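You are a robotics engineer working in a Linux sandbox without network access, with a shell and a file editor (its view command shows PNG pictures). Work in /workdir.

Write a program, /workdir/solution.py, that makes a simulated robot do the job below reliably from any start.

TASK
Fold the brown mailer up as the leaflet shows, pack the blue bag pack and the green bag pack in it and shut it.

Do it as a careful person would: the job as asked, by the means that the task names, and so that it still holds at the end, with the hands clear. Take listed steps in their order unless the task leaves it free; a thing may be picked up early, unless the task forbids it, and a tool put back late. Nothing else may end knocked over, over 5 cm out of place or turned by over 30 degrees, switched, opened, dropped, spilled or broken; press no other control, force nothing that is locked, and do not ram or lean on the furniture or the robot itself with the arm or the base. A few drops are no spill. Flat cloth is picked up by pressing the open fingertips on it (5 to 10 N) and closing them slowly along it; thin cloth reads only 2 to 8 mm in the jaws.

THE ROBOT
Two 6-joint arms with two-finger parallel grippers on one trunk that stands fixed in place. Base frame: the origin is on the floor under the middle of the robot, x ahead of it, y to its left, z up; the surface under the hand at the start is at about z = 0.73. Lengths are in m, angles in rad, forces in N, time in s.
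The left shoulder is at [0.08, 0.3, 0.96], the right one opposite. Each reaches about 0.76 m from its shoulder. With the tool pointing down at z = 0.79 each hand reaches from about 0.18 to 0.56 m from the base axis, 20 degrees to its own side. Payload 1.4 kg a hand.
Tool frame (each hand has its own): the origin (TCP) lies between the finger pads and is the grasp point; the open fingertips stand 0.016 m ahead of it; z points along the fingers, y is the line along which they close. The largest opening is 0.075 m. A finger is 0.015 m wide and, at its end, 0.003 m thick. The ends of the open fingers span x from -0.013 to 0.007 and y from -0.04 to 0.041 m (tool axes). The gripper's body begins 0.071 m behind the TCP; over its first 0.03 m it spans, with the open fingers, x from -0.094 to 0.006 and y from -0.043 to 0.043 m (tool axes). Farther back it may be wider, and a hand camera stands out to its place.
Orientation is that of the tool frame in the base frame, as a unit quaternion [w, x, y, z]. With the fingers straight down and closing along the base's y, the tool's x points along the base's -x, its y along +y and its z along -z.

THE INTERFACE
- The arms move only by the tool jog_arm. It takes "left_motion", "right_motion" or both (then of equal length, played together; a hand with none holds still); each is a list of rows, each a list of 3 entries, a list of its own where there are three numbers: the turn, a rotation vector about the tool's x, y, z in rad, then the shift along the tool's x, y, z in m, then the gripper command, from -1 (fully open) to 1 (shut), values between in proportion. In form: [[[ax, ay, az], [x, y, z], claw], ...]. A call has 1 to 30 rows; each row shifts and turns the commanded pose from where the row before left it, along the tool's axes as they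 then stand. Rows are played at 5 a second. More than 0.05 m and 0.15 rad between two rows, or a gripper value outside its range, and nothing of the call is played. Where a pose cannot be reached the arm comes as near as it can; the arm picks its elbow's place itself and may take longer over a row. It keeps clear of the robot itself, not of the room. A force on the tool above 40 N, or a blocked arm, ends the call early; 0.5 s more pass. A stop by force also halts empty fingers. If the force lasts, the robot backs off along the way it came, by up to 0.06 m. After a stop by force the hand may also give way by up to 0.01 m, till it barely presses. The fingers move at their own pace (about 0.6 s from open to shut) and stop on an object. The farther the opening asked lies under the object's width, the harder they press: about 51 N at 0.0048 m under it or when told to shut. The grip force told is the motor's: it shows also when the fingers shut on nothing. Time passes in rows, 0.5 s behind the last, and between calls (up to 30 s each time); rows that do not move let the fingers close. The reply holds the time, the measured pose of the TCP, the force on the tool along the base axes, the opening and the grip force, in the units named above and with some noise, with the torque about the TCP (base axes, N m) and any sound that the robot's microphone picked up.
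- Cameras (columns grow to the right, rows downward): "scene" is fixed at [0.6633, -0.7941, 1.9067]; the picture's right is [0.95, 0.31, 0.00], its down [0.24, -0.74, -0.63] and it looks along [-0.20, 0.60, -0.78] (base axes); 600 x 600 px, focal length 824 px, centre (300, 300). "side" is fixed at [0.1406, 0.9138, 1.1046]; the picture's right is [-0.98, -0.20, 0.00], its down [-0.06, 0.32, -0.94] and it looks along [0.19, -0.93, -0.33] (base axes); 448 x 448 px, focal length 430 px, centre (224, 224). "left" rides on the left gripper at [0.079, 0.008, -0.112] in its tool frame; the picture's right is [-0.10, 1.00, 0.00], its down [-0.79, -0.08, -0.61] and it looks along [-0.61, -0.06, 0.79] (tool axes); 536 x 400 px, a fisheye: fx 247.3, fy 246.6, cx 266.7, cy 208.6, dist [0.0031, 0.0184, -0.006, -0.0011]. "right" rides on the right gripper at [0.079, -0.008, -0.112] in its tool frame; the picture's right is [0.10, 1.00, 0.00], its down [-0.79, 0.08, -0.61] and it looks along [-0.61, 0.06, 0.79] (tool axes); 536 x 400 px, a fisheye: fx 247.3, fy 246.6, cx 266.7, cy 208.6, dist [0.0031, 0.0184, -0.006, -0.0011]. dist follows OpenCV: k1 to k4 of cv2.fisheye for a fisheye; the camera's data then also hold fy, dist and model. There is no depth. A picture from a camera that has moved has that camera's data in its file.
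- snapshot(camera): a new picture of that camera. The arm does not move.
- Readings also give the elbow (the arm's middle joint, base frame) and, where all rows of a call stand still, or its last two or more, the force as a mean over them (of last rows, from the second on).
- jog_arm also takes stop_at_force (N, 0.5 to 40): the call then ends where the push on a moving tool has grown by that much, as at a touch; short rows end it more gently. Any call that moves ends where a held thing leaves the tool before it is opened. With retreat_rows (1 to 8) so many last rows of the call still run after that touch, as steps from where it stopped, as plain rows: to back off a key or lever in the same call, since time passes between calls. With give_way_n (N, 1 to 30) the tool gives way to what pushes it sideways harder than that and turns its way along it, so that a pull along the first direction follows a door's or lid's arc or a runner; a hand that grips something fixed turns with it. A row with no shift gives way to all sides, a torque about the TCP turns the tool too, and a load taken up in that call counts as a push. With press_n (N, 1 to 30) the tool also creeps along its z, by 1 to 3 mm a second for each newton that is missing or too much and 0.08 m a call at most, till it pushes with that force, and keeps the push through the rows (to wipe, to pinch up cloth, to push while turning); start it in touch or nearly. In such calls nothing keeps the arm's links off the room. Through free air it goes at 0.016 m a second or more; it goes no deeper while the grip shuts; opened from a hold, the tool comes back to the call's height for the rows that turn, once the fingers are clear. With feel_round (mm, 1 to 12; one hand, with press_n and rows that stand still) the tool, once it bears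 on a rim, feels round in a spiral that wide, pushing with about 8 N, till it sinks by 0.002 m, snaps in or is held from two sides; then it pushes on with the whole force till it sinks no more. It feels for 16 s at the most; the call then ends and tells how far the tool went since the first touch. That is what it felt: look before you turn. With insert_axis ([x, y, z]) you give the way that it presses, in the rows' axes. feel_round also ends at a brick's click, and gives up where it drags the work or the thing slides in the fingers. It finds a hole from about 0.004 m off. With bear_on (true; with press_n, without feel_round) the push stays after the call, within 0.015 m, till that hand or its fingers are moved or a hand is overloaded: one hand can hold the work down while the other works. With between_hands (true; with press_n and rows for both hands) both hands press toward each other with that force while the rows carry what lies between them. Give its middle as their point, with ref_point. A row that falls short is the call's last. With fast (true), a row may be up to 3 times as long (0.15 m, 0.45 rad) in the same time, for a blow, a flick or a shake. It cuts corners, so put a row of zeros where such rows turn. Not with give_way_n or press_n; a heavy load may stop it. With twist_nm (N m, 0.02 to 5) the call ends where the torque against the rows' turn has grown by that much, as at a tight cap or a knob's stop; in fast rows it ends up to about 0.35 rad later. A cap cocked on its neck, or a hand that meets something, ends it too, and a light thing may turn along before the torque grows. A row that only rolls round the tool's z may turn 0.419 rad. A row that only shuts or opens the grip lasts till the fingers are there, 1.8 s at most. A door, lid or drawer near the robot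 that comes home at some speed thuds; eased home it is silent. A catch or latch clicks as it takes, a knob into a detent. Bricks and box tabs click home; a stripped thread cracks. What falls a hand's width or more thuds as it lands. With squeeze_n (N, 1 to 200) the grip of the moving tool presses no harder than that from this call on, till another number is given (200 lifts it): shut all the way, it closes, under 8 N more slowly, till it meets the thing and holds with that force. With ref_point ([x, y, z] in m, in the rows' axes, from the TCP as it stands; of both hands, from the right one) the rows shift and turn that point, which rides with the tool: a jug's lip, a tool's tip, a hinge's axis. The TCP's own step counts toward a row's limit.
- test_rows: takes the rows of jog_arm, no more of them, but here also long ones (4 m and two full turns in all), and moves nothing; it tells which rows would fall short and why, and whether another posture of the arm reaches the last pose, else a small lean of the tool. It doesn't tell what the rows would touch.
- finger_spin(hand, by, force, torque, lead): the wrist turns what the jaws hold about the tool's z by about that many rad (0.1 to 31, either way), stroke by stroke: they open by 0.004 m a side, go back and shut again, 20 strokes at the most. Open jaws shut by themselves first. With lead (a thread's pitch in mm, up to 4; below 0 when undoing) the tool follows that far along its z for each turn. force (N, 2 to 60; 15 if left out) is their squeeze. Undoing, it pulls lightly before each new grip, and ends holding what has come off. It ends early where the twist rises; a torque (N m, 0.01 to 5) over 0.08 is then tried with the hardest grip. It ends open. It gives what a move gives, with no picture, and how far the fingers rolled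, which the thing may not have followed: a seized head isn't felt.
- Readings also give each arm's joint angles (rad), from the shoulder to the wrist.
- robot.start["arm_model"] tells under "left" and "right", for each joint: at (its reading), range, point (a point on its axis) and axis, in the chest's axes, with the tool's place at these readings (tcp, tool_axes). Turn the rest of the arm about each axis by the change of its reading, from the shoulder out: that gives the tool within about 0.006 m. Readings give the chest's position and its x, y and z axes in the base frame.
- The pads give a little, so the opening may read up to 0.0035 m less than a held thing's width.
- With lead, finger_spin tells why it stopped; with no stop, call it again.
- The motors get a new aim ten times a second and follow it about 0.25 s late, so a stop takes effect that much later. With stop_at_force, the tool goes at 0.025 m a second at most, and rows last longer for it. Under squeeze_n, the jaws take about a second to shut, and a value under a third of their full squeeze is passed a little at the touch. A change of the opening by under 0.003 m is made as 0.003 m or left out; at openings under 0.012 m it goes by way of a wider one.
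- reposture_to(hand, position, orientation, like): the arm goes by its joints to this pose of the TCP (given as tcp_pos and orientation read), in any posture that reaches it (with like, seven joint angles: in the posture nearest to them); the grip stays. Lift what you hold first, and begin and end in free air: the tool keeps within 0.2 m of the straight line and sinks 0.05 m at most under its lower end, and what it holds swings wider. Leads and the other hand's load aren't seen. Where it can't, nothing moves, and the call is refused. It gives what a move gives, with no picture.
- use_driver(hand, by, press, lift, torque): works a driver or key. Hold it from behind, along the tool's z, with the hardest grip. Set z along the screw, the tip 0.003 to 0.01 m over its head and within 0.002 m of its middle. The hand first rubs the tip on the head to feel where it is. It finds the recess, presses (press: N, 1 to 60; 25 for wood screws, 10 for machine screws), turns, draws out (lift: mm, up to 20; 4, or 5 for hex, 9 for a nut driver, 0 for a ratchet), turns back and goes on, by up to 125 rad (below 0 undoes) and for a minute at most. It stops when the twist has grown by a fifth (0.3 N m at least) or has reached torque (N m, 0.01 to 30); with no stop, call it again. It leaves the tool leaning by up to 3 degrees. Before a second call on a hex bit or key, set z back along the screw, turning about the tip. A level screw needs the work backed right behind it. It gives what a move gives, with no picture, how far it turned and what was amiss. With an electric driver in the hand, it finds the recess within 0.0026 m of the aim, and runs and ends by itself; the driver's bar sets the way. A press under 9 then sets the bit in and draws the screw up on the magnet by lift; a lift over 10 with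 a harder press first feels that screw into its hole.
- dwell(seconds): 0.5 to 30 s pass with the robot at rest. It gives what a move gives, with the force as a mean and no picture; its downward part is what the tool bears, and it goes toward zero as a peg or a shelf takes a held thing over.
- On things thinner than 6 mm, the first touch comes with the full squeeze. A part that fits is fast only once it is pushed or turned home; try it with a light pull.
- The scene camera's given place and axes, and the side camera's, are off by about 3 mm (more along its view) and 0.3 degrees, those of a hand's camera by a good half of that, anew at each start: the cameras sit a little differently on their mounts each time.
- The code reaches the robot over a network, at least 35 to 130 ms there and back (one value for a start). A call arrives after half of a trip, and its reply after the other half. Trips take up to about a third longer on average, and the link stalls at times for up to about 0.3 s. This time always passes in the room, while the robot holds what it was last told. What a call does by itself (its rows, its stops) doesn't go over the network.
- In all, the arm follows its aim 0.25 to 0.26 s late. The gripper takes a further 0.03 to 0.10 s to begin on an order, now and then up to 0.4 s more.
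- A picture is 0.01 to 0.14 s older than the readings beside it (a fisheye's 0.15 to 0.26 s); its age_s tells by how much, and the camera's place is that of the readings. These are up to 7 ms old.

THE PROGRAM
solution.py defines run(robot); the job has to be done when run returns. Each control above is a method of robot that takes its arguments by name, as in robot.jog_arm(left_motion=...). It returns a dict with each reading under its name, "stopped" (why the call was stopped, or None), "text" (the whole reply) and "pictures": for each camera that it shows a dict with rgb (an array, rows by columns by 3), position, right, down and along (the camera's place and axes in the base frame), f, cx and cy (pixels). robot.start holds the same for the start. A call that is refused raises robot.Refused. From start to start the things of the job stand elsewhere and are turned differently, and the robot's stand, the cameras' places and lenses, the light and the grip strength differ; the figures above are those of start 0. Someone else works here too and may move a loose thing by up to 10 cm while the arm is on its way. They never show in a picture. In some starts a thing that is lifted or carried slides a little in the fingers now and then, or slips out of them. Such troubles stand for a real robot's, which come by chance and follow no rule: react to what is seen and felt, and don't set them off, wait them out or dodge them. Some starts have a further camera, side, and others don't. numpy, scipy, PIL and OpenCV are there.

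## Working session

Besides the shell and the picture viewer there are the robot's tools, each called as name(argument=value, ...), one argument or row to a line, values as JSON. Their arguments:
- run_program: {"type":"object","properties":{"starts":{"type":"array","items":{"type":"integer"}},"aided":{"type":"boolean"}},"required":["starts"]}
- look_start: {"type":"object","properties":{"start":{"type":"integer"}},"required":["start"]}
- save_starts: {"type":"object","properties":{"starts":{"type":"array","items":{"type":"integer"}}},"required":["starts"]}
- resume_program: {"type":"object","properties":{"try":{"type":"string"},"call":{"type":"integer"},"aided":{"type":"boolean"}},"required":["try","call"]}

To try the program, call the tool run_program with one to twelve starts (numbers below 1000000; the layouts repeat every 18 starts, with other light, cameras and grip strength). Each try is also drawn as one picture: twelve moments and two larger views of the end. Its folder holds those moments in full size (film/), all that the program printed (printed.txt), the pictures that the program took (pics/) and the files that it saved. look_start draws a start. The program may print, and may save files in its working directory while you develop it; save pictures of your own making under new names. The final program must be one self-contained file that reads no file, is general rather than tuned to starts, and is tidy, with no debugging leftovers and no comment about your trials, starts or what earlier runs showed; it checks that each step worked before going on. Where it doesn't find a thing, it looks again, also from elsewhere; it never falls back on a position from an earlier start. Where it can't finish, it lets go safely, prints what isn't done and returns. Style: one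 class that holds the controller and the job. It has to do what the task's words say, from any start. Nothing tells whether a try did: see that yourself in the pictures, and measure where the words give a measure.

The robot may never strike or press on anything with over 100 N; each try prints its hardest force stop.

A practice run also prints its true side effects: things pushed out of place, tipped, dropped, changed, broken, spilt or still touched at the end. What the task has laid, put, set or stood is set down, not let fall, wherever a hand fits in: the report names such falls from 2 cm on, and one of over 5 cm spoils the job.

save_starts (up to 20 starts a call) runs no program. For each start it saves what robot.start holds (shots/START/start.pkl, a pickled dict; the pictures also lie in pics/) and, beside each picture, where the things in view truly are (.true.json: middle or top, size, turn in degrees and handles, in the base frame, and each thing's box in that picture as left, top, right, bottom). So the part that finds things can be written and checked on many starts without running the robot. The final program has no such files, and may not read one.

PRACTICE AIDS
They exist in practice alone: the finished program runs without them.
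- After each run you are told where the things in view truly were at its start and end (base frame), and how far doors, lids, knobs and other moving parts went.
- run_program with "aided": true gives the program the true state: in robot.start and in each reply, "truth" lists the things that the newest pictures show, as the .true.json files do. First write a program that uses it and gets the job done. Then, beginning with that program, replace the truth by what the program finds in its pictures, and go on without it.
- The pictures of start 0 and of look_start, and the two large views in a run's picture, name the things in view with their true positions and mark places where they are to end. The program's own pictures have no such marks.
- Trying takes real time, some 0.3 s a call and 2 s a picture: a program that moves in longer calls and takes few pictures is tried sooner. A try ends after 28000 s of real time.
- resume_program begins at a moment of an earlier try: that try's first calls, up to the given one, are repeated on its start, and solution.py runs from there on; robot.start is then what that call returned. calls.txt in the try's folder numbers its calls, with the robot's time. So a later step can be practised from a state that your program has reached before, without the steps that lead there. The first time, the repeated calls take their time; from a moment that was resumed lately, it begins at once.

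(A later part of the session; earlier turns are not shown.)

```bash
cd /workdir && cat src/0_head.py src/1_arm.py
```

```text
"""Fold the brown mailer, pack the two bag packs in it and shut it.

The job is described in millimetres and degrees in the mailer's own frame: the origin lies
on the table under the middle of the base, X points to the lid, Y to the left of it, Z up.
The arms are described in metres and radians in the robot's base frame.
"""
import re
from contextlib import suppress
from types import SimpleNamespace

import cv2
import numpy as np

LEFT, RIGHT = 1, -1
NAME = {LEFT: 'left', RIGHT: 'right'}
DEG = np.pi / 180
TABLE = 0.730
DOWN = np.diag([-1.0, 1.0, -1.0])

# Arm: the six moving joints, their stiffness, and the lag that friction and sag give them.
JOINTS = [0, 1, 3, 4, 5, 6]
STIFFNESS = np.array([80, 80, 80, 10, 10, 10.0])
FRICTION = np.array([0.43, 1.5, 1.0, 0.7, 0.72, 0.85]) * DEG
SAG = np.array([0, -0.3, 0, 0, 0, 0]) * DEG
MID_POSTURE = np.array([0.5, 0.8, 1.3, 0.7, 1.6, 0])

# Errors of an arm, as expected value and spread: joint offsets (6), shift and tilt of the
# shoulder (3 + 3), shift and tilt of the camera (3 + 3), backlash (6), joint scale (6).
ERROR_MEAN = np.r_[np.array([0, 1.1, 0, 0, 0, 0]) * DEG, -0.003, 0, 0, 0, -DEG, 0, np.zeros(6),
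                   np.array([0.2, 0.1, 0.1, 0.2, 0.2, 0.15]) * DEG, 0, 0.005, 0.001, -0.004, -0.004, -0.002]
ERROR_SPREAD = np.r_[np.array([0.6, 0.6, 0.7, 3.5, 1.2, 3]) * DEG, 0.02, 0.008, 0.005, np.array([0.3, 0.3, 0.5]) * DEG,
                     0.0014, 0.0014, 0.0025, [0.25 * DEG] * 3, [0.06 * DEG] * 3, [0.12 * DEG] * 3, [0.003] * 6]


def rot(vector):
    return cv2.Rodrigues(np.array(vector, float))[0]


def rotvec(R):
    v = np.array([R[2, 1] - R[1, 2], R[0, 2] - R[2, 0], R[1, 0] - R[0, 1]]) / 2
    sine, cosine = np.linalg.norm(v), (np.trace(R) - 1) / 2
    if sine < 1e-6:
        return v if cosine > 0 else cv2.Rodrigues(R)[0].ravel()
    return v * np.arctan2(sine, cosine) / sine


def quaternion_matrix(q):
    q = np.array(q, float) / np.linalg.norm(q)
    K = np.cross(np.eye(3), q[1:])
    return np.eye(3) + 2 * q[0] * K + 2 * K @ K


def matrix_quaternion(R):
    half = rotvec(R) / 2
    angle = np.linalg.norm(half)
    return [float(np.cos(angle)), *(half * np.sinc(angle / np.pi)).tolist()]


def spin(degrees):
    return rot([0, 0, degrees * DEG])


def wrap(degrees):
    return (degrees + 180) % 360 - 180


def attitude(heel, roll=0, pitch=0):
    """A hand that points down, its heel toward the given azimuth, then rolled and pitched."""
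    return spin(heel) @ rot([roll * DEG, 0, 0]) @ rot([0, pitch * DEG, 0]) @ DOWN


def fingertip(side=0, width=0):
    """The end of one finger (side +-1) or the point between both, in the tool's frame."""
    return np.array([0.5, side * (width / 2 + 1), 16.0])


def panel_table():
    """name: (parent, point on the crease, axis of the fold, outline when flat)."""
    table = {
        'base': (None, None, None, [(-54, -93), (54, -93), (54, 93), (-54, 93)]),
        'front': ('base', (-54, 0), (0, 1), [(-113, -90), (-54, -90), (-54, 90), (-113, 90)]),
        'back': ('base', (54, 0), (0, -1), [(54, -90), (113, -90), (113, 90), (54, 90)]),
        'lid': ('back', (113, 0), (0, -1), [(113, -82), (217.4, -82), (217.4, 82), (113, 82)]),
        'tuck': ('lid', (217.4, 0), (0, -1), [(217.4, -78), (253, -78), (265, -73), (269.5, -62),
                                              (269.5, 62), (265, 73), (253, 78), (217.4, 78)])}
    ear = [(57, 90), (111, 90), (110, 116), (95, 140), (60, 140), (57.5, 137)]
    wing = [(113.5, 82), (210.5, 82), (192, 132.5), (158, 132.5), (142, 122), (129, 110), (120, 98)]
    for side in (LEFT, RIGHT):
        for name, parent, crease, outline in (
                ('front ear', 'front', 90, [(-x, y) for x, y in ear[::-1]]),
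                ('back ear', 'back', 90, ear),
                ('outer', 'base', 93, [(-55.5, 93), (55.5, 93), (55.5, 152.5), (-55.5, 152.5)]),
                ('top', ('outer', side), 152.5, [(-51.5, 152.5), (51.5, 152.5), (51.5, 159), (-51.5, 159)]),
                ('inner', ('top', side), 159, [(-51.5, 159), (51.5, 159), (49, 217), (-49, 217)]),
                ('wing', 'lid', 82, wing)):
            table[name, side] = (parent, (0, side * crease), (side, 0),
                                 [(x, side * y) for x, y in outline[::side]])
    return table


def rim_points(outline, height=0, inset=0):
    """Points every few mm along an outline, and its direction at each but the corners."""
    points, directions = [], []
    corners = np.c_[outline, np.full(len(outline), height)]
    for a, b in zip(corners, np.roll(corners, -1, 0)):
        count, along = int(np.linalg.norm(b - a) / 6) + 1, (b - a) / np.linalg.norm(b - a)
        points += [a + (b - a) * i / count + inset * np.cross([0, 0, 1], along) for i in range(count)]
        directions += [along * (i > 0) for i in range(count)]
    return np.array(points), np.array(directions)


def side_folds(side, state):
    return {(part, side): angle for part, angle in zip(('outer', 'top', 'inner'), state)}


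def panel_poses(angles):
    """Turn and shift that take each panel from the flat blank to its folded place."""
    poses = {'base': (np.eye(3), np.array([0, 0, 1.5]))}
    for name, (parent, crease, axis, _) in list(PANELS.items())[1:]:
        (R, t), fold, crease = poses[parent], rot(np.r_[axis, 0] * angles[name] * DEG), np.r_[crease, 0]
        poses[name] = R @ fold, R @ (crease - fold @ crease) + t
    return poses


def flat_shape(points, margin=0):
    """Which points (X, Y) lie on the flat blank, grown by a margin."""
    image = np.zeros((700, 700), np.uint8)
    for *_, outline in PANELS.values():
        cv2.fillPoly(image, [np.round(np.add(outline, 350)).astype(np.int32)], 1)
    image = cv2.morphologyEx(image, cv2.MORPH_CLOSE, np.ones((5, 5)))
    depth = cv2.distanceTransform(image, cv2.DIST_L2, 5) - cv2.distanceTransform(1 - image, cv2.DIST_L2, 5)
    index = np.clip(np.round(points[..., :2] + 350), 0, 699).astype(int)
    return depth[index[..., 1], index[..., 0]] > -margin


def project(view, points):
    """Pixels of points given in mm in the base frame, with z counted from the table."""
    x, y, z = np.moveaxis((points - view.origin) @ view.axes, -1, 0)
    lens = view.lens
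    if lens.get('model') == 'fisheye':
        radius = np.hypot(x, y) + 1e-9
        angle = np.minimum(np.arctan2(radius, z), 1.6)
        scale = angle * np.polyval([*lens['dist'][::-1], 1], angle ** 2) / radius
    else:
        scale = 1 / np.maximum(z, 1)
    return np.stack([lens['cx'] + lens['f'] * x * scale, lens['cy'] + lens.get('fy', lens['f']) * y * scale], -1)


def pixel_rays(view, step):
    """The direction, near enough, in which every few pixels look."""
    lens = view.lens
    v, u = np.mgrid[step // 2:view.light.shape[0]:step, step // 2:view.light.shape[1]:step]
    x, y = (u - lens['cx']) / lens['f'], (v - lens['cy']) / lens['f']
    radius = np.hypot(x, y) + 1e-9
    angle = radius if lens.get('model') == 'fisheye' else np.arctan(radius)
    return np.stack([x / radius * np.sin(angle), y / radius * np.sin(angle), np.cos(angle)], -1) @ view.axes.T


def sample(image, pixels):
    """The image at pixels (rows x columns x 2), NaN outside it."""
    return cv2.remap(image, pixels.astype(np.float32), None, cv2.INTER_LINEAR, borderValue=(np.nan,) * 4)


def silhouette(view, rims):
    """The pixels that the panels with these rims cover."""
    cover = np.zeros(view.light.shape, np.float32)
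    ends = np.cumsum([len(points) for faces in RIMS.values() for points, _ in faces])
    for polygon in np.split(project(view, rims), ends[:-1]):
        cv2.fillPoly(cover, [np.clip(polygon * 8, -1e5, 1e5).astype(np.int32)], 1, shift=3)
    return cover


def plan_grid(step, near, far, left, height=0):
    x, y = np.meshgrid(np.arange(near, far, step), np.arange(-left, left + 1, step), indexing='ij')
    return np.stack([x, y, np.full(x.shape, height)], -1).astype(float)


def jacobian(function, x, steps):
    """The value, and its change for one step of each variable."""
    value = function(x)
    return value, np.array([(function(x + step * 0.01) - value) * 100 for step in np.diag(steps)]).T


PANELS = panel_table()
RIMS = {name: [rim_points(panel[3], face) for face in (-1.5, 1.5)] for name, panel in PANELS.items()}
PACK_TINT = {'blue': np.array([-0.5, 0, 0.5]), 'green': np.array([-1, 2, -1]) / 3}
SEATED = (90, 80, 99)
SIDE_STATES = [SEATED, (0, 0, 0), (15, 2, 2), (30, 5, 5), (50, 10, 8), (51, 35, 30), (51, 43, 55), (52, 45, 70)]
LEAN = 2.2
ATTEMPTS = 5
BLANK_MIDDLE = np.array([55.0, 0, 0])
SURVEY_TURNS = [(0, 0, -10), (-65, -30, -10), (75, 30, -10), (75, -30, 0), (30, 0, -40), (-50, 40, -30), (-85, 0, -30)]


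class Trouble(Exception):
    """A step did not go as planned."""


class MailerJob:
    def __init__(self, robot):
        self.robot = robot
        self.reading = robot.start
        self.links, self.command, self.width, self.target, self.aim = {}, {}, {}, {}, {}
        self.heading, self.load, self.error, self.sightings = {}, {}, {}, {}
        for hand, name in NAME.items():
            self.links[hand] = self.measure_links(robot.start['arm_model'][name])
            self.error[hand] = ERROR_MEAN.copy()
            self.sightings[hand] = []
            self.width[hand] = 75.0
            self.rest_here(hand)
        self.clicks, self.packs, self.adrift = 0, {}, set()
        self.place, self.held_place = np.zeros(3), np.zeros(3)
        self.angle, self.loose = dict.fromkeys(PANELS, 0.0), ()
        self.mirror, self.holder, self.attempt = 1, None, 0
        self.depth = self.limit = None

    # ------------------------------------------------------------------ kinematics

    def measure_links(self, model):
        chest = np.array([0, 0, 0.96])
        axes = np.array(model['axis'])[JOINTS]
        u, _, v = np.linalg.svd(np.array(model['tool_axes']).T)
        links = dict(at=np.array(model['at'])[JOINTS], range=np.array(model['range'])[JOINTS],
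                     points=np.array(model['point'])[JOINTS] + chest,
                     axes=axes / np.linalg.norm(axes, axis=1)[:, None],
                     tcp=np.array(model['tcp']) + chest, tool=u @ v)
        posture = np.array([0, 0.5, 1.5, 1.0, np.pi / 2, 0])
        p, R, points, axes = self.chain(links, posture)
        along = np.linalg.lstsq(np.c_[axes[4], -axes[5]], points[5] - points[4], rcond=None)[0][0]
        wrist = points[4] + axes[4] * along
        plane = np.r_[points[1:4], [wrist]] @ [1, 0, 1j] - points[0, 0]
        links.update(posture=posture, wrist=R.T @ (wrist - p), shoulder=plane[0], bones=np.diff(plane),
                     pitch=np.arctan2(R[0, 2], -R[2, 2]),
                     signs=np.sign([axes[0, 2], *-axes[1:4, 1], axes[4, 0], -axes[5, 2]]))
        return links

    @staticmethod
    def chain(links, q):
        """The tool's nominal pose, and a point on each joint's axis with its direction."""
        R, t, points, axes = np.eye(3), np.zeros(3), [], []
        for point, axis, turn in zip(links['points'], links['axes'], q - links['at']):
            points.append(R @ point + t)
            axes.append(R @ axis)
            step = rot(axis * turn)
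            R, t = R @ step, t + R @ (point - step @ point)
        return R @ links['tcp'] + t, R @ links['tool'], np.array(points), np.array(axes)

    @staticmethod
    def unchain(links, p, R):
        """Joint angles for a nominal pose, elbow up; too far a pose overstretches the elbow."""
        wrist = p + R @ links['wrist']
        out = wrist[:2] - links['points'][0, :2]
        azimuth = np.arctan2(out[1], out[0])
        M = rot([0, 0, -azimuth]) @ R
        roll, pitch = np.arcsin(np.clip(M[1, 2], -1, 1)), np.arctan2(M[0, 2], -M[2, 2])
        twist = attitude(0, roll / DEG).T @ rot([0, pitch, 0]) @ M
        pitch -= links['pitch']
        upper, fore, offset = links['bones']
        span = complex(np.hypot(*out), wrist[2]) - links['shoulder'] - offset * np.exp(1j * pitch)
        a, b = abs(upper), abs(fore)
        cosine = max((abs(span) ** 2 - a * a - b * b) / (2 * a * b), -1)
        elbow = np.arccos(cosine) if cosine < 1 else -np.sqrt(2 * cosine - 2)
        lift = np.angle(span) + np.arctan2(b * np.sin(elbow), a + b * np.cos(elbow))
        first, second = lift - np.angle(upper), lift - elbow - np.angle(fore)
        turns = [azimuth, first, second - first, pitch - second, roll, np.arctan2(twist[1, 0], twist[0, 0])]
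        return links['posture'] + links['signs'] * turns

    def true_pose(self, hand, angles, error=None):
        e = self.error[hand] if error is None else error
        links = self.links[hand]
        p, R = self.chain(links, angles + e[:6] + e[24:] * (angles - MID_POSTURE))[:2]
        tilt, root = rot(e[9:12]), links['points'][0]
        return tilt @ (p - root) + root + e[6:9], tilt @ R

    def angles_for(self, hand, p, R):
        e, links = self.error[hand], self.links[hand]
        tilt, root = rot(e[9:12]), links['points'][0]
        q = self.unchain(links, tilt.T @ (p - root - e[6:9]) + root, tilt.T @ R)
        return (q - e[:6] + e[24:] * MID_POSTURE) / (1 + e[24:])

    def slack(self, hand, angles):
        """How far the nearest joint is from its end stop."""
        low, high = self.links[hand]['range'].T
        return min((angles - low).min(), (high - angles).min())

    def balls(self, hand, angles, width):
        """Spheres (x, y, z above the table, radius; mm) that cover the hand and the arm."""
        p, R, points, axes = self.chain(self.links[hand], angles)
        finger = np.array([(0, 1, 12, 6), (-5, 2, 3, 11), (-10, 3, -8, 16), (-18, 5, -22, 23),
                           (-45, 7, -35, 21), (-15, 9, -47, 22), (-78, 9, -46, 21)]) + [0, width / 2, 0, 0]
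        half = np.vstack([finger, [(-18, 22, -72, 26), (-70, 22, -72, 26)]])
        tool = np.vstack([half, half * [1, -1, 1, 1], [(-44, 0, z, 31) for z in (-110, -145, -180)],
                          [(20, 0, -120, 10), (50, 0, -120, 10), (83, 8 * hand, -119, 18)]])
        wrist = R @ [-44, 0, -167]
        shoulder, elbow, pitch, roll = (points[1:5] - p) * 1000
        motor = (roll - wrist) / np.linalg.norm(roll - wrist)
        crook = pitch + rot(0.24 * axes[2]) @ (elbow - pitch)
        limbs = [(wrist + 35 * motor, wrist + 72 * motor, 2, 38), (pitch, wrist + 45 * motor, 2, 40),
                 (crook, pitch, 7, 38), (shoulder, elbow, 7, 42)]
        balls = np.vstack([np.c_[tool[:, :3] @ R.T, tool[:, 3]]] +
                          [np.c_[np.linspace(a, b, count), [radius] * count] for a, b, count, radius in limbs])
        p_true, R_true = self.true_pose(hand, angles)
        balls[:, :3] = balls[:, :3] @ R @ R_true.T + (p_true - [0, 0, TABLE]) * 1000
        return balls

    def posture(self, hand, leg):
        return self.angles_for(hand, leg['p'] - leg['R'] @ leg['by'], leg['R'])

    def ease(self, hand, leg):
        """How comfortably the arm reaches a leg's end, clear of its stand: above 0.2 is good."""
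        angles = self.posture(hand, leg)
        x, y, z, radius = self.balls(hand, angles, leg['width'] or 0)[:-7].T
        stand = np.linalg.norm(np.clip([x - 166, np.abs(y) - 430, np.abs(z - 90) - 35], 0, None), axis=0) - radius
        return min(self.slack(hand, angles), angles[2] - 0.25, stand.min() / 100)

    def read_joints(self, hand):
        return np.array(self.reading[NAME[hand] + '_joint angles'])[JOINTS]

    def read_pose(self, hand):
        return (np.array(self.reading[NAME[hand] + '_tcp_pos']),
                quaternion_matrix(self.reading[NAME[hand] + '_orientation']))

    def read_width(self, hand):
        return self.reading[NAME[hand] + '_grip_width'] * 1000

    def sensed_pose(self, hand, q=None, lag=None, error=None):
        """Where the tool truly is, from the motors' angles and the way they are pulled."""
        if q is None:
            q = self.read_joints(hand)
            lag = self.target[hand] - q
        e = self.error[hand] if error is None else error
        return self.true_pose(hand, q - e[18:24] * np.tanh(lag / (0.6 * FRICTION)), e)

    # ---------------------------------------------------------------------- motion

    def rest_here(self, hand):
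        """The robot has taken the measured pose as its command."""
        self.command[hand] = self.read_pose(hand)
        self.target[hand] = self.read_joints(hand)
        self.aim[hand] = self.read_joints(hand)
        self.heading[hand] = np.zeros(6)
        self.load[hand] = np.zeros(6)

    def frame(self, place=None, mirror=None):
        """Axes and origin of the mailer's frame; mirrored work has its Y reversed."""
        x, y, turn = self.place if place is None else place
        return spin(turn) * [1, mirror or self.mirror, 1], np.array([x / 1000, y / 1000, TABLE])

    def leg(self, point, turn, width=None, by=fingertip(), push=(0, 0, 0), at=None,
            pace=20, rows=None, place=None, mirror=None):
        """One straight move of the tool point `by` to `point`, pushing with `push` through `at`."""
        axes, origin = self.frame(place, mirror)
        flip = np.array([1, mirror or self.mirror, 1])
        R = axes @ (attitude(*turn) if len(np.shape(turn)) == 1 else turn) * flip
        by = by * flip / 1000
        p = axes @ point / 1000 + origin
        force = axes @ push
        lever = R @ by + (0 if at is None else axes @ np.subtract(at, point) / 1000)
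        return dict(p=p, R=R, width=width, by=by, load=np.r_[force, np.cross(lever, force)],
                    pace=pace / 1000, rows=rows)

    def route(self, hand, legs):
        """Joint angles, opening and load for each row along the legs."""
        angles, width, load = self.aim[hand], self.width[hand], self.load[hand]
        steps = []
        for leg in legs:
            p0, R0 = self.true_pose(hand, angles)
            by, turn = leg['by'], rotvec(R0.T @ leg['R'])
            shift = leg['p'] - p0 - R0 @ by
            width = width if leg['width'] is None else leg['width']
            first, last = angles, self.posture(hand, leg)
            rows = leg['rows'] or int(max(np.linalg.norm(shift) / leg['pace'],
                                          np.abs(last - first).max() / (5 * leg['pace']))) + 1
            for t in np.arange(1, rows + 1) / rows:
                if leg.get('swing'):
                    angles = first + (last - first) * t
                else:
                    R = R0 @ rot(turn * t)
                    angles = self.angles_for(hand, p0 + R0 @ by + shift * t - R @ by, R)
                steps.append((angles, width, load + (leg['load'] - load) * t))
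            load = leg['load']
        return steps

    def go(self, legs, rest=0, **options):
        """Play the legs of one hand or both, and then some rows at rest."""
        routes = {hand: self.route(hand, way if isinstance(way, list) else [way]) for hand, way in legs.items()}
        if any(self.slack(hand, step[0]) < -0.05 for hand in routes for step in routes[hand]):
            self.out_of_reach(routes)
        steps = [{hand: route[min(i, len(route) - 1)] for hand, route in routes.items()}
                 for i in range(max(map(len, routes.values())) + rest)]
        while steps:
            steps = self.play(steps, options)

    def play(self, steps, options):
        """Send as many steps as fit into one call, and return those that are left."""
        rows, step_of_row = {hand: [] for hand in steps[0]}, []
        idle = {hand: (self.aim[hand], self.width[hand], self.load[hand]) for hand in NAME}
        for index, step in enumerate(steps):
            poses = {hand: self.lead(hand, *step[hand]) for hand in step}
            parts = 1 + int(max(max(np.linalg.norm(p - self.command[hand][0]) / 0.048,
                                    np.linalg.norm(rotvec(self.command[hand][1].T @ R)) / 0.145)
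                                for hand, (p, R) in poses.items()))
            if len(step_of_row) + parts > 30:
                break
            step_of_row += [index] * parts
            for left in range(parts, 0, -1):
                for hand, (p, R) in poses.items():
                    p0, R0 = self.command[hand]
                    shift, turn = (p - p0) / left, rotvec(R0.T @ R) / left
                    rows[hand].append([turn.tolist(), (R0.T @ shift).tolist(), 1 - self.width[hand] / 37.5])
                    self.command[hand] = (p0 + shift, R0 @ rot(turn))
        stop = self.send(rows, options)
        if not stop:
            return steps[step_of_row[-1] + 1:]
        brushed = re.search(r'row (\d+) \((\w+) hand\): the held thing left', stop)
        if brushed:
            index = step_of_row[min(int(brushed[1]), len(step_of_row)) - 1]
            rest = [{**idle, **step} for step in steps[index:]]
            if rest[0][LEFT if brushed[2] == 'left' else RIGHT][1] > 0:
                return rest
        raise Trouble(stop.split(';')[0])

    def out_of_reach(self, routes):
        raise Trouble('a pose is out of reach')

    def lead(self, hand, angles, width, load):
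        """The pose to command so that the arm comes to `angles` and bears `load` there."""
        links = self.links[hand]
        self.heading[hand] = np.clip(self.heading[hand] + (angles - self.aim[hand]) / (0.15 * DEG), -1, 1)
        p, _, points, axes = self.chain(links, angles)
        torque = np.cross(axes, p - points) @ load[:3] + axes @ load[3:]
        target = angles + self.heading[hand] * (FRICTION + self.error[hand][18:24]) + SAG + torque / STIFFNESS
        self.target[hand] = np.clip(target, links['range'][:, 0] + 0.01, links['range'][:, 1] - 0.01)
        self.aim[hand], self.width[hand], self.load[hand] = angles, float(width), load
        return self.chain(links, self.target[hand])[:2]

    def send(self, rows, options):
        """Make the call, and tell why it ended early, if it did."""
        try:
            self.take(self.robot.jog_arm(**{NAME[hand] + '_motion': rows[hand] for hand in rows}, **options))
            stop = self.reading['stopped'] or next((key for key in self.reading if 'out of reach' in key), None)
        except self.robot.Refused as refusal:
            stop = f'a move is refused: {refusal}'
        if stop:
            for hand in NAME:
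                self.rest_here(hand)
            self.adrift = set(NAME)
        return stop

    def take(self, reply):
        self.reading = reply
        self.clicks += str(reply.get('heard')).count('click')

    def wait(self, seconds):
        self.take(self.robot.dwell(seconds=seconds))

    def where(self, hand):
        """The fingertips' place in the base frame, in mm with z counted from the table, and the hand's axes."""
        p, R = self.sensed_pose(hand)
        return (p - [0, 0, TABLE]) * 1000 + R @ fingertip(), R

    def gap(self, hand, leg):
        """The step in mm from the hand to the end of a leg."""
        p, R = self.sensed_pose(hand)
        return (leg['p'] - p - R @ leg['by']) * 1000

    def distance(self, hand, leg):
        return np.linalg.norm(self.gap(hand, leg))

    def shortfall(self, hand, leg):
        """The part of that step which lies along the leg's push."""
        return self.gap(hand, leg) @ leg['load'][:3] / np.linalg.norm(leg['load'][:3])

    def insist(self, hand, leg_for, force):
        """Raise a push till the hand gets near the end of its leg, and return that push."""
        for force in force + np.array([0, 1.2, 2.4, 3.6]):
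            self.go({hand: leg_for(force)}, rest=1)
            self.trace(f'insist {force:.1f} {self.shortfall(hand, leg_for(force)):.1f}', hand)
            if self.shortfall(hand, leg_for(force)) < 6:
                break
        return force

    def spot(self, point, turn, width=None, **more):
        """A leg to a place given in the base frame, in mm, with z counted from the table."""
        return self.leg(point, turn, width, place=(0, 0, 0), mirror=1, **more)

    def free(self, point, turn, width=None, **more):
        """Such a leg through free air, made joint by joint."""
        return dict(self.spot(point, turn, width, pace=35, **more), swing=True)

    def aside(self, hand, ahead=310):
        """The leg to where a hand is out of the way and its camera sees the mailer."""
        return self.free((ahead, hand * 380, 180), (0, -hand * 25, 0))

    def park(self, *hands, ahead=310):
        """Move hands aside; one whose command is in doubt after a stop gets a known one there."""
        self.go({hand: self.aside(hand, ahead) for hand in hands}, rest=3)
        for hand in self.adrift.intersection(hands):
            p, R = self.command[hand]
            with suppress(self.robot.Refused):
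                self.take(self.robot.reposture_to(hand=NAME[hand], position=p.tolist(), orientation=matrix_quaternion(R),
                                                  like=self.reading[NAME[hand] + '_joint angles']))
                self.adrift.remove(hand)

    def withdraw(self):
        """Ease off, set down a pack that is held, let go, and draw both hands back and aside."""
        hands, self.holder = sorted(NAME, key=lambda hand: hand == self.holder), None
        for hand in hands:
            tip, R = self.where(hand)
            with suppress(Trouble):
                self.go({hand: self.spot(tip, R, rows=4)})
                if self.width[hand] == 0 and self.read_width(hand) > 40:
                    self.go({hand: self.spot((*tip[:2], 5), R, pace=7)}, stop_at_force=12)
        for hand in hands:
            tip, R = self.where(hand)
            back = tip - 70 * R[:, 2] * (tip[2] < 160 or tip[1] * hand < 200)
            height = max(back[2], 150)
            legs = [self.spot(tip, R, min(self.read_width(hand) + 22, 75), rows=4),
                    self.spot(0.7 * tip + 0.3 * back, R, pace=7),
                    self.spot(back, R, 75, pace=7), self.spot((*back[:2], height), R)]
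            if back[1] * hand < 150 and self.angle['back'] > 60:
                legs += [self.spot((275, back[1], height + 20), (-hand * 65, 0, -10)),
                         self.spot((275, hand * 150, 180), (-hand * 40,))]
            for leg in legs + [self.aside(hand)]:
                with suppress(Trouble):
                    self.go({hand: leg}, squeeze_n=200)
```

```bash
cd /workdir && cat src/2_sight.py src/3_survey.py
```

```text
    # ----------------------------------------------------------------------- sight

    def picture(self, camera):
        """A picture with its camera's pose, its colours as shares of brightness, and what blocks it."""
        lens = self.robot.snapshot(camera=camera)['pictures'][camera]
        rgb = cv2.GaussianBlur(lens['rgb'].astype(np.float32), (0, 0), 0.7)
        total = rgb.sum(2) + 40
        view = SimpleNamespace(lens=lens, light=total / 3, tint=rgb / total[..., None],
                               warmth=(rgb[..., 0] - rgb[..., 2]) / total,
                               origin=(np.array(lens['position']) - [0, 0, TABLE]) * 1000,
                               axes=np.array([lens['right'], lens['down'], lens['along']]).T)
        for hand, name in NAME.items():
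            if name == camera:
                p, R = self.read_pose(hand)
                q = self.read_joints(hand)
                view.arm = hand, q, self.target[hand] - q, R.T @ (lens['position'] - p), R.T @ view.axes
                view.origin, view.axes = self.camera_pose(*view.arm)
        rays = pixel_rays(view, 4)
        ground = view.origin - rays * view.origin[2] / np.minimum(rays[..., 2:], -0.01)
        bench = (np.abs(ground[..., :2] - [450, 0]) < [250, 480]).all(-1)
        clear, bench = (cv2.resize(np.float32(mask), rgb.shape[1::-1]) > 0.6
                        for mask in (~self.blocked(view.origin, rays), bench))
        view.clear = np.float32(clear & (view.light > 30))
        table = np.percentile(np.r_[view.warmth[bench & clear], 0], 25)
        view.card = np.float32(np.clip((view.warmth - table - 0.075) / 0.025, -1, 1) * view.clear)
        view.proof = np.minimum(view.card, bench)
        return view

    def camera_pose(self, hand, q, lag, offset, axes, error=None):
        e = self.error[hand] if error is None else error
        p, R = self.sensed_pose(hand, q, lag, e)
        return (p + R @ (offset + axes @ e[12:15]) - [0, 0, TABLE]) * 1000, R @ axes @ rot(e[15:18])

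    def blocked(self, origin, rays):
        """Which rays from a camera meet the arms or the robot's stand."""
        balls = np.vstack([self.balls(hand, self.read_joints(hand), self.read_width(hand)) for hand in NAME]) - [*origin, 0]
        balls.reshape(2, -1, 4)[:, -14:, 3] += 10
        x, y, z, radius = balls[np.linalg.norm(balls[:, :3], axis=1) > balls[:, 3] + 5].T
        along = np.clip(rays @ [x, y, z], 0, None)
        hidden = (x ** 2 + y ** 2 + z ** 2 - along ** 2 < (radius + 3) ** 2).any(-1)
        for height in (50, 90, 130):
            level = origin + rays * min(height - origin[2], 0) / np.minimum(rays[..., 2:], -0.01)
            hidden |= (level[..., 0] < 175) & (np.abs(level[..., 1]) < 440)
        return hidden

    @staticmethod
    def plan_view(view, grid, image):
        """An image's values at the points of a grid, less their median; NaN where they are hidden."""
        pixels = project(view, grid)
        values, hidden = sample(image, pixels), ~(sample(view.clear, pixels) > 0.5)
        values[hidden] = np.nan
        return values if hidden.all() else values - np.nanmedian(values, axis=(0, 1))

    @staticmethod
    def card_map(views, grid):
        """Summed over the views: +1 where a point shows brown card, -1 where it does not, 0 where it is hidden."""
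        return sum(np.nan_to_num(sample(view.card, project(view, grid))) for view in views)

    @staticmethod
    def rims(place, angles):
        """Points along the edges of both faces of every panel, in the base frame, and the edges' directions."""
        turn, parts = spin(place[2]), []
        for name, (R, t) in panel_poses(angles).items():
            parts += [((points @ R.T + t) @ turn.T + [*place[:2], 0], along @ (turn @ R).T) for points, along in RIMS[name]]
        return [np.vstack(part) for part in zip(*parts)]

    def find_edges(self, view, place, angles, reach):
        """Where the outline that the mailer should show against the table is really seen."""
        points, along = self.rims(place, angles)
        cover, pixels = silhouette(view, points), project(view, points)
        scale = view.lens['f'] / np.linalg.norm(view.origin - points, axis=1, keepdims=True)
        along = project(view, points + along) - pixels
        length = np.linalg.norm(along, axis=1, keepdims=True)
        index = np.tile(np.flatnonzero(length > 0.35 * scale), 2)
        normal = along[index, ::-1] / length[index] * np.repeat([(1, -1), (-1, 1)], len(index) // 2, axis=0)
        beyond = pixels[index, None] + (normal * np.maximum(3 * scale[index], 2))[:, None] * np.array([[1], [1.6], [2.2]])
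        bare = ((sample(cover, beyond) < 0.5) & (sample(view.clear, beyond) > 0.5)).all(1)
        index, normal = index[bare], normal[bare]
        apart = (pixels[index] - pixels[index, None]) @ [1, 1j] / (normal @ [1, 1j] * scale[index, 0])[:, None]
        outdone = (np.abs(apart.imag) < 3.5) & (apart.real > 0.1) & (apart.real < 10) & (normal @ normal.T > 0.7)
        index, normal = index[~outdone.any(1)], normal[~outdone.any(1)]
        if not len(index):
            return index, normal, normal, np.zeros(0, bool)
        grain, steps = np.maximum(1.2 * scale[index], 1), np.arange(-reach - 1.5, reach + 1.6, 0.5)
        lines = pixels[index, None] + (normal * grain)[:, None] * steps[:, None]
        warmth, light = sample(view.warmth, lines), sample(view.light, lines)
        drop = np.nan_to_num(warmth[:, :-4] - warmth[:, 4:]) * (light[:, 4:] > 35)
        peak = drop[:, 1:-1].argmax(1) + 1
        before, top, after = (drop[np.arange(len(peak)), peak + i] for i in (-1, 0, 1))
        offset = steps[peak + 2] + np.clip((before - after) / np.minimum(before - 2 * top + after, -1e-6) / 4, -0.5, 0.5)
        return index, pixels[index] + normal * grain * offset[:, None], normal / grain, top > 0.03

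    def fit_outline(self, scene, spread, reaches):
        """Fit the variables of `scene`, which gives views, place and angles, to the edges seen.

        Returns the variables, the share of the outline that agrees, and its length in points."""
        x = np.zeros(len(spread))
        for reach in reaches:
            views, place, angles = scene(x)
            edges = [self.find_edges(view, place, angles, reach) for view in views]
            strong = np.concatenate([edge[3] for edge in edges])

            def misses(x):
                views, place, angles = scene(x)
                points = self.rims(place, angles)[0]
                return np.concatenate([((project(view, points[index]) - seen) * normal).sum(1)
                                       for view, (index, seen, normal, _) in zip(views, edges)])

            miss, slope = jacobian(misses, x, spread)
            prior, step = 1 + reach ** 2 / 10, np.zeros(len(x))
            for _ in range(4):
                weighted = slope.T * strong / (1 + ((miss + slope @ step) / max(0.6, reach / 5)) ** 2)
                step = -np.linalg.solve(weighted @ slope + prior * np.eye(len(x)), weighted @ miss + prior * x / spread)
            x = x + step * spread
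        agree = strong & (np.abs(misses(x)) < 1.5)
        return x, agree.sum() / max(len(agree), 1), len(agree)

    def fit_place(self, views, place, angles, reaches, loose=()):
        """Refine the mailer's place, and the angles of the `loose` panels."""
        def scene(x):
            return views, place + x[:3], {**angles, **{name: angles[name] + change for name, change in zip(loose, x[3:])}}

        x, share, count = self.fit_outline(scene, np.array([10, 10, 4] + [5] * len(loose), float), reaches)
        return (*scene(x)[1:], share, count)

    @staticmethod
    def search(grid, layers, turns):
        """Best place and turn for square patterns on their maps, and its share of the top score."""
        size = len(layers[0][1])
        best = (-np.inf,)
        for turn in turns:
            matrix = cv2.getRotationMatrix2D((size // 2, size // 2), float(turn), 1)
            scores = sum(cv2.matchTemplate(np.float32(image), cv2.warpAffine(np.float32(pattern), matrix, (size, size)),
                                           cv2.TM_CCORR) for image, pattern in layers)
            _, score, _, (column, row) = cv2.minMaxLoc(scores)
            best = max(best, (score, *grid[row + size // 2, column + size // 2, :2], turn))
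        return np.array(best[1:], float), best[0] / sum(np.abs(pattern).sum() for _, pattern in layers)

    def search_flat(self, views):
        """The place at which the flat blank best covers the card seen in the views."""
        grid, patch = plan_grid(6, -150, 1050, 600), plan_grid(6, -300, 301, 300)
        card = self.card_map(views, grid)
        return self.search(grid, [(card, flat_shape(patch) * 2.0 - flat_shape(patch, 30))], range(-180, 180, 4))[0]

    def search_near(self, views):
        """The place, within a push of the known one, at which the mailer best lies on the card seen."""
        points = np.vstack([(rim_points(PANELS[name][3], inset=5)[0] @ R.T + t)[::4]
                            for name, (R, t) in panel_poses(self.angle).items()])
        shifts = plan_grid(8, -144, 145, 144).reshape(-1, 1, 3) + [*self.place[:2], 0]
        best = (-np.inf,)
        for turn in self.place[2] + np.arange(-60, 61, 5):
            cards = [self.card_map([view], shifts + points @ spin(turn).T) for view in views]
            scores = sum(np.minimum(card, 3 * card).sum(1) for card in cards)
            best = max(best, (scores.max(), *shifts[scores.argmax(), 0, :2], turn))
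        return np.array(best[1:])

    def search_fold(self, views, place, angles, name, most):
        """The folds at which a panel best explains the card seen; where several do, the nearest to the known ones.

        Only against the table does a brown pixel prove card: the room behind it may be brown too."""
        def score(folds):
            rims = self.rims(place, {**angles, **folds})[0]
            area = sum((silhouette(view, rims) * view.proof).sum() *
                       (np.linalg.norm(view.origin - rims[0]) / view.lens['f']) ** 2 for view in views)
            return area - 12 * min(abs(folds[name] - angles[name]), 27)

        if name[0] == 'outer':
            return max((side_folds(name[1], state) for state in SIDE_STATES), key=score)
        return max(({name: angle} for angle in (angles[name], *range(0, most + 4, 8))), key=score)

    def search_pack(self, name, view, near=None, top=17, half=27.5):
        """A pack's place and how well it matches: a coloured band between two white ends."""
        if near is None:
            step, grid, turns = 4, plan_grid(4, 80, 850, 680, top - 4), range(0, 180, 6)
        else:
            step, turns = 1.5, near[2] + np.arange(-20, 21, 2)
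            grid = plan_grid(step, -130, 130, 130, top) + [*near[:2], 0]
        strength = self.plan_view(view, grid, view.tint) @ PACK_TINT[name]
        least = max(0.035, 0.55 * np.percentile(np.nan_to_num(strength), 98))
        colour = np.nan_to_num(np.clip((strength - least) / 0.015, -1, 1))
        white = np.nan_to_num(np.clip(self.plan_view(view, grid, np.log(view.light)) / 0.3, -1, 1))
        x, y, _ = np.abs(np.moveaxis(plan_grid(step, -72, 73, 72), -1, 0))
        band, ring, ends = (x < 38) & (y < half), (x < 46) & (y < half + 7.5), (x > 40) & (x < 56) & (y < half - 1.5)
        return self.search(grid, [(colour, band * 2.0 - ring), (white, ends * 0.7)], turns)

    def fit_camera(self, view, reaches):
        """The view as it must have been taken for the mailer to lie at its known place."""
        def scene(x):
            turn, moved = rot(x[3:] * DEG), SimpleNamespace(**vars(view))
            moved.origin, moved.axes = view.origin + x[:3], turn @ view.axes
            return [moved], self.place, self.angle

        x, share, count = self.fit_outline(scene, np.array([15, 15, 10, 4, 4, 4.0]), reaches)
        return scene(x)[0][0], share, count

    def look(self, unknown=()):
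        """Measure where the mailer is and how its loose panels stand.

        `unknown` names further panels, each with the fold up to which it may have come."""
        loose = list(dict.fromkeys([*unknown, *self.loose]))

        def fits(place):
            angles = dict(self.angle)
            rough = self.fit_place(views, place, angles, (14, 10, 7))[0]
            for name in unknown:
                angles.update(self.search_fold(views, rough, angles, name, unknown[name]))
            starts = [{**angles, name: angles[name] + change} for name in loose[:2] for change in (-7, 7)]
            return [self.fit_place(views, place, start, (14, 10, 7, 5, 3, 2, 2), loose) for start in [angles] + starts]

        hands = [hand for hand in NAME if hand != self.holder]
        for ahead in (310, 400, 250):
            self.park(*hands, ahead=ahead)
            views = [self.picture(camera) for camera in ['scene'] + [NAME[hand] for hand in hands]]
            found = fits(self.place)
            if max(fit[2] for fit in found) < 0.75:
                found += fits(self.search_near(views))
            best = max(fit[2] for fit in found)
            place, angles, share, count = next(fit for fit in found if fit[2] > best - 0.03)
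            self.report('look', place, angles, share, count, unknown)
            if share > 0.42 and count > 60:
                self.place, self.angle = place, angles
                return
        raise Trouble('the mailer is not seen')

    # ---------------------------------------------------------------------- survey

    def find_room(self, views):
        """How far ahead the leaflet stands, from the brown drawings on it; sets the working depth."""
        grid = plan_grid(4, self.place[0], 1000, 400)
        on_blank = flat_shape((grid - [*self.place[:2], 0]) @ spin(self.place[2]), 25)
        brown = cv2.erode(np.uint8(self.card_map(views, grid) > 0.5), np.ones((3, 3))) & ~on_blank
        rows = np.flatnonzero(np.cumsum(brown.sum(1)) > 12)
        self.limit = grid[rows[0], 0, 0] - 20 if len(rows) else self.blank_middle()[0] + 260
        self.depth = float(np.interp(self.limit, (640, 690, 800, 840), (400, 435, 435, 465)))

    def blank_middle(self):
        return self.place[:2] + spin(self.place[2])[:2] @ BLANK_MIDDLE

    def find_blank(self):
        """Set the flat blank's place from new pictures; while an arm hides it, swing that arm elsewhere and look again."""
        views = [self.picture('scene')]
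        hand = LEFT if views[0].origin[1] > 0 else RIGHT
        poses = [self.free((x, hand * y, 230), (hand * heel,))
                 for x, y, heel in ((180, 110, -62), (300, 250, 0), (180, 510, 65))]
        while True:
            place, _, share, count = self.fit_place(views, self.search_flat(views), self.angle, (8, 5, 3, 2, 2))
            self.report('blank', place, share, count)
            if share > 0.6 and count > 125:
                break
            if not poses:
                raise Trouble('the flat mailer is not found')
            self.go({hand: poses.pop(0)}, rest=3)
            views.append(self.picture('scene'))
        if len(views) > 1:
            self.park(hand)
        self.place = place
        return views

    def calibrate(self, hand, turns):
        """Learn an arm's errors from pictures of the blank, taken with the hand in several attitudes."""
        x, y = self.blank_middle()
        x, y = np.clip(x - 20, 340, self.limit - 190), y + hand * 30
        azimuth = np.arctan2(y - hand * 300, x - 80) / DEG

        def pose(heel, roll, pitch):
            legs = [self.free(np.array([x, y, 100]) - back * spin(azimuth)[:, 0],
                              (azimuth + hand * heel * share, hand * roll * share, pitch), 75)
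                    for share in (1, 0.8, 0.6, 0.4) for back in (0, 40, 80, 120, 160)]
            return next((leg for leg in legs if self.ease(hand, leg) > 0.15), legs[-1])

        self.sightings[hand] = []
        for turn in turns + [None]:
            self.go({hand: pose(*turn) if turn else self.aside(hand)}, rest=4)
            view = self.picture(NAME[hand])
            seen, share, count = self.fit_camera(view, (24, 17, 12, 8, 5, 3, 2, 2)[2 * (len(self.sightings[hand]) > 1):])
            self.report('camera', seen.origin - view.origin, rotvec(seen.axes @ view.axes.T) / DEG, share, count)
            if share > 0.6 and count > 60:
                self.sightings[hand].append((view.arm, seen.origin, seen.axes))
                self.refit_arm(hand)
        return len(self.sightings[hand]) > 0.75 * len(turns)

    def refit_arm(self, hand):
        """Fit the arm's errors to its sightings; straight ahead of its shoulder it reads nearly true."""
        ahead = np.array([0.4, hand * 0.3, 0.85])
        q = self.unchain(self.links[hand], ahead, DOWN)

        def misses(error):
            parts = [(error - ERROR_MEAN) / ERROR_SPREAD, (self.true_pose(hand, q, error)[0] - ahead) / 0.004]
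            for arm, origin, axes in self.sightings[hand]:
                p, R = self.camera_pose(*arm, error)
                parts += [(p - origin) / 0.7, rotvec(R @ axes.T) / (0.2 * DEG)]
            return np.concatenate(parts)

        for _ in range(2):
            miss, slope = jacobian(misses, self.error[hand], ERROR_SPREAD)
            self.error[hand] = self.error[hand] - ERROR_SPREAD * np.linalg.lstsq(slope, miss, rcond=None)[0]

    def calibrate_arms(self, turns):
        """Calibrate both arms against the scene camera; repeat it if the blank was moved meanwhile."""
        for _ in range(3):
            before = self.place
            good = [self.calibrate(hand, turns) for hand in NAME]
            self.find_blank()
            if all(good) and np.abs(self.place - before).max() < 2:
                return
        raise Trouble('the hand cameras do not agree with the scene camera')

    def survey(self):
        self.park(LEFT, RIGHT)
        self.find_room(self.find_blank())
        self.calibrate_arms(SURVEY_TURNS[:3])

    def drag_blank(self, goal):
        """Press the blank with both hands and slide it toward `goal`."""
        grid = plan_grid(10, -110, 270, 210).reshape(-1, 3)
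        grid = grid[flat_shape(grid, -22)]
        places = np.linspace(self.place, goal, 13)
        halfway = grid @ spin(places[6, 2]).T + [*places[6, :2], 0]
        middle = halfway.mean(0)
        hover, stroke = {}, {}
        for hand in NAME:
            point = grid[np.argmin(np.hypot(1.5 * (halfway[:, 0] - self.depth - 10),
                                            halfway[:, 1] - middle[1] - hand * 170))]
            path = [spin(place[2]) @ point + [*place[:2], 3] for place in places]
            turn, press = (-hand * 65, 0, -25), np.array([0, 0, -8.0])
            hover[hand] = self.free(path[0] + [0, 0, 40], turn, 0)
            stroke[hand] = ([self.spot(path[0], turn, rows=5), self.spot(path[0], turn, push=press, rows=3)] +
                            [self.spot(b, turn, push=press + 4.5 * (b - a) / (np.linalg.norm(b - a) + 0.3), rows=1)
                             for a, b in zip(path, path[1:])] +
                            [self.spot(path[-1], turn, push=press, rows=2), self.spot(path[-1], turn, rows=2),
                             self.spot(path[-1] + [0, 0, 40], turn, rows=3), self.aside(hand)])
        self.go(hover)
        self.go(stroke)

    def align_blank(self):
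        """Bring the blank before the robot, its lid ahead and to one side."""
        self.park(LEFT, RIGHT)
        self.find_blank()
        side = LEFT if wrap(self.place[2]) > 0 else RIGHT
        goal = np.array([self.depth, -side * 40, side * 62])
        outline = self.rims(np.zeros(3), self.angle)[0]
        for _ in range(16):
            turn = wrap(goal[2] - self.place[2])
            if abs(turn) < 5 and np.abs(goal - self.place)[:2].max() < 18:
                self.mirror = side
                return
            heading = self.place[2] + np.clip(turn, -35, 35)
            shift = goal[:2] + spin(goal[2])[:2] @ BLANK_MIDDLE - self.blank_middle()
            x, y = self.blank_middle() + np.clip(shift, -70, 70) - spin(heading)[:2] @ BLANK_MIDDLE
            x = min(x, max(self.limit, self.depth + 225) - (outline @ spin(heading)[0]).max())
            self.drag_blank((x, y, heading))
            self.find_blank()
        raise Trouble('the mailer cannot be brought before the robot')

    # ----------------------------------------------------------------------- packs

    def find_pack(self, name, hand):
        """Search the table for a pack, first on one hand's side, and return its place."""
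        views, height = [], 200 + self.angle['back'] / 2
        for side, x, y in ((hand, 420, 350), (hand, 290, 400), (hand, 450, 170), (-hand, 420, 350), (-hand, 290, 400)):
            self.go({side: self.free((x, side * y, height), (0, 0, -8), 75), -side: self.aside(-side)}, rest=3)
            for camera in (NAME[side], 'scene'):
                views.append(self.picture(camera))
                place, score = self.search_pack(name, views[-1])
                self.report('pack', name, place, score)
                if score > 0.62:
                    return place
        place, score = max((self.search_pack(name, view, top=45, half=12) for view in views), key=lambda found: found[1])
        self.report('edge', name, place, score)
        if score > 0.5:
            self.topple_pack(place)
        raise Trouble(f'the {name} pack is not found lying flat')

    def topple_pack(self, place):
        """Lay a pack that stands on its edge flat again, toward the middle of the table."""
        hand, top, across = LEFT if place[1] > 0 else RIGHT, np.r_[place[:2], 40], spin(place[2])[:, 1]
        across *= np.sign(across[:2] @ ((self.depth, hand * 300) - place[:2]))
        turn = self.pack_grasp(hand, place)[1]
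        self.go({hand: self.free(top - 40 * across + [0, 0, 50], turn, 0), -hand: self.aside(-hand)})
        self.go({hand: [self.spot(top - 40 * across, turn), self.spot(top + 25 * across, turn, pace=6),
                        self.spot(top + 25 * across + [0, 0, 50], turn)]})

    def pack_grasp(self, hand, place):
        """How easily the jaws lie across a pack, and the best attitude for it."""
        return max((min(0.25, *(self.ease(hand, self.spot((*place[:2], z), (heel, 0, pitch), 75)) for z in (4, 70))) -
                    abs(pitch + 20) / 300, (wrap(heel), 0, pitch))
                   for heel in (place[2], place[2] + 180) for pitch in (-30, -20, -5, 10))

    def grip_pack(self, name, hand, place):
        """Come down on a pack, looking at it on the way, and close the jaws on it.

        Returns the grip's place and attitude, and how far toward the hand's heel the pack's middle lies."""
        def sight(height, **more):
            point = np.r_[place[:2], height]
            self.go({hand: dict(self.spot(point, turn, 75), **more)}, rest=4)
            seen, score = self.search_pack(name, self.picture(NAME[hand]), place)
            self.report('near', name, seen, score)
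            return seen, score, point - self.where(hand)[0]

        for _ in range(6):
            ease, turn = self.pack_grasp(hand, place)
            if ease < 0.08:
                self.shove_pack(hand, place)
                place = self.find_pack(name, hand)
                continue
            seen, score, _ = sight(70, swing=True, pace=0.035)
            if score < 0.58 or np.hypot(*(seen - place)[:2]) > 20:
                place = seen if score >= 0.58 else self.find_pack(name, hand)
                continue
            place, turn = seen, (turn[0] + wrap(2 * (seen[2] - turn[0])) / 2, *turn[1:])
            seen, score, miss = sight(32, pace=0.01)
            point = np.r_[place[:2] + np.clip(miss[:2], -12, 12), 0]
            if score > 0.4 and np.hypot(*(seen - place)[:2]) < 12:
                self.go({hand: self.spot(point + [0, 0, 5], turn, pace=6)}, rest=2)
                self.trace('astride', hand)
                if self.where(hand)[0][2] < 12:
                    self.go({hand: self.spot(point + [0, 0, 5], turn, 0, rows=7)}, squeeze_n=10)
                    self.trace('gripped', hand)
                    if 50 < self.read_width(hand) < 60:
                        return point, turn, (seen - self.where(hand)[0])[:2] @ spin(turn[0])[:2, 0]
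            self.go({hand: [self.spot(*self.where(hand), 75, rows=4), self.spot(point + [0, 0, 70], turn)]}, squeeze_n=200)
        raise Trouble(f'the {name} pack cannot be gripped')

    def shove_pack(self, hand, place):
        """Slide a pack that lies too near or too far for a grip toward an easy place, with the fingertips on it."""
        top, way = np.r_[place[:2], 17], np.r_[(400, hand * 330) - place[:2], 0]
        way /= np.linalg.norm(way)
        heel = np.arctan2(place[1] - hand * 300, place[0] - 80) / DEG
        turn = max(((heel + swerve, 0, pitch) for swerve in (0, -70, 70) for pitch in (-40, -10, 15)),
                   key=lambda turn: min(self.ease(hand, self.spot(top + [0, 0, z], turn, 0)) for z in (0, 40)))
        self.go({hand: self.free(top + [0, 0, 40], turn, 0)})
        self.go({hand: [self.spot(top, turn, pace=7), self.spot(top, turn, push=(0, 0, -5), rows=3),
                        self.spot(top + 70 * way, turn, push=2 * way - [0, 0, 5], pace=10),
                        self.spot(top + 70 * way + [0, 0, 60], turn)]})

    def move_pack_aside(self, name, hand):
        """Lay a pack well to the side, where the folding does not reach it and a hand takes it easily."""
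        place = self.find_pack(name, hand)
        hand = LEFT if place[1] > 0 else RIGHT
        goal = np.array([self.depth - 25, hand * 470, 0])
        if any(np.hypot(*(goal - at)[:2]) < 130 for other, at in self.packs.items() if other != name):
            goal += [120, -hand * 40, 0]
        for _ in range(4):
            if abs(place[1]) > 400 and place[0] < goal[0] + 60 and self.pack_grasp(hand, place)[0] > 0.2:
                self.packs[name] = place
                return
            point, turn, _ = self.grip_pack(name, hand, place)
            final = (0, 0, turn[2])
            self.go({hand: [self.spot(point + [0, 0, 15], turn), self.spot(goal + [0, 0, 15], final),
                            self.spot(goal + [0, 0, 4], final, pace=7)]}, rest=1)
            self.trace('aside', hand)
            self.go({hand: [self.spot(goal + [0, 0, 4], final, 75, rows=4), self.spot(goal + [0, 0, 70], final)]},
                    rest=3, squeeze_n=200)
            place, score = self.search_pack(name, self.picture(NAME[hand]), goal * [1, 1, 0])
            self.report('laid', name, place, score)
            if score < 0.58:
                place = self.find_pack(name, hand)
        raise Trouble(f'the {name} pack cannot be moved aside')
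```

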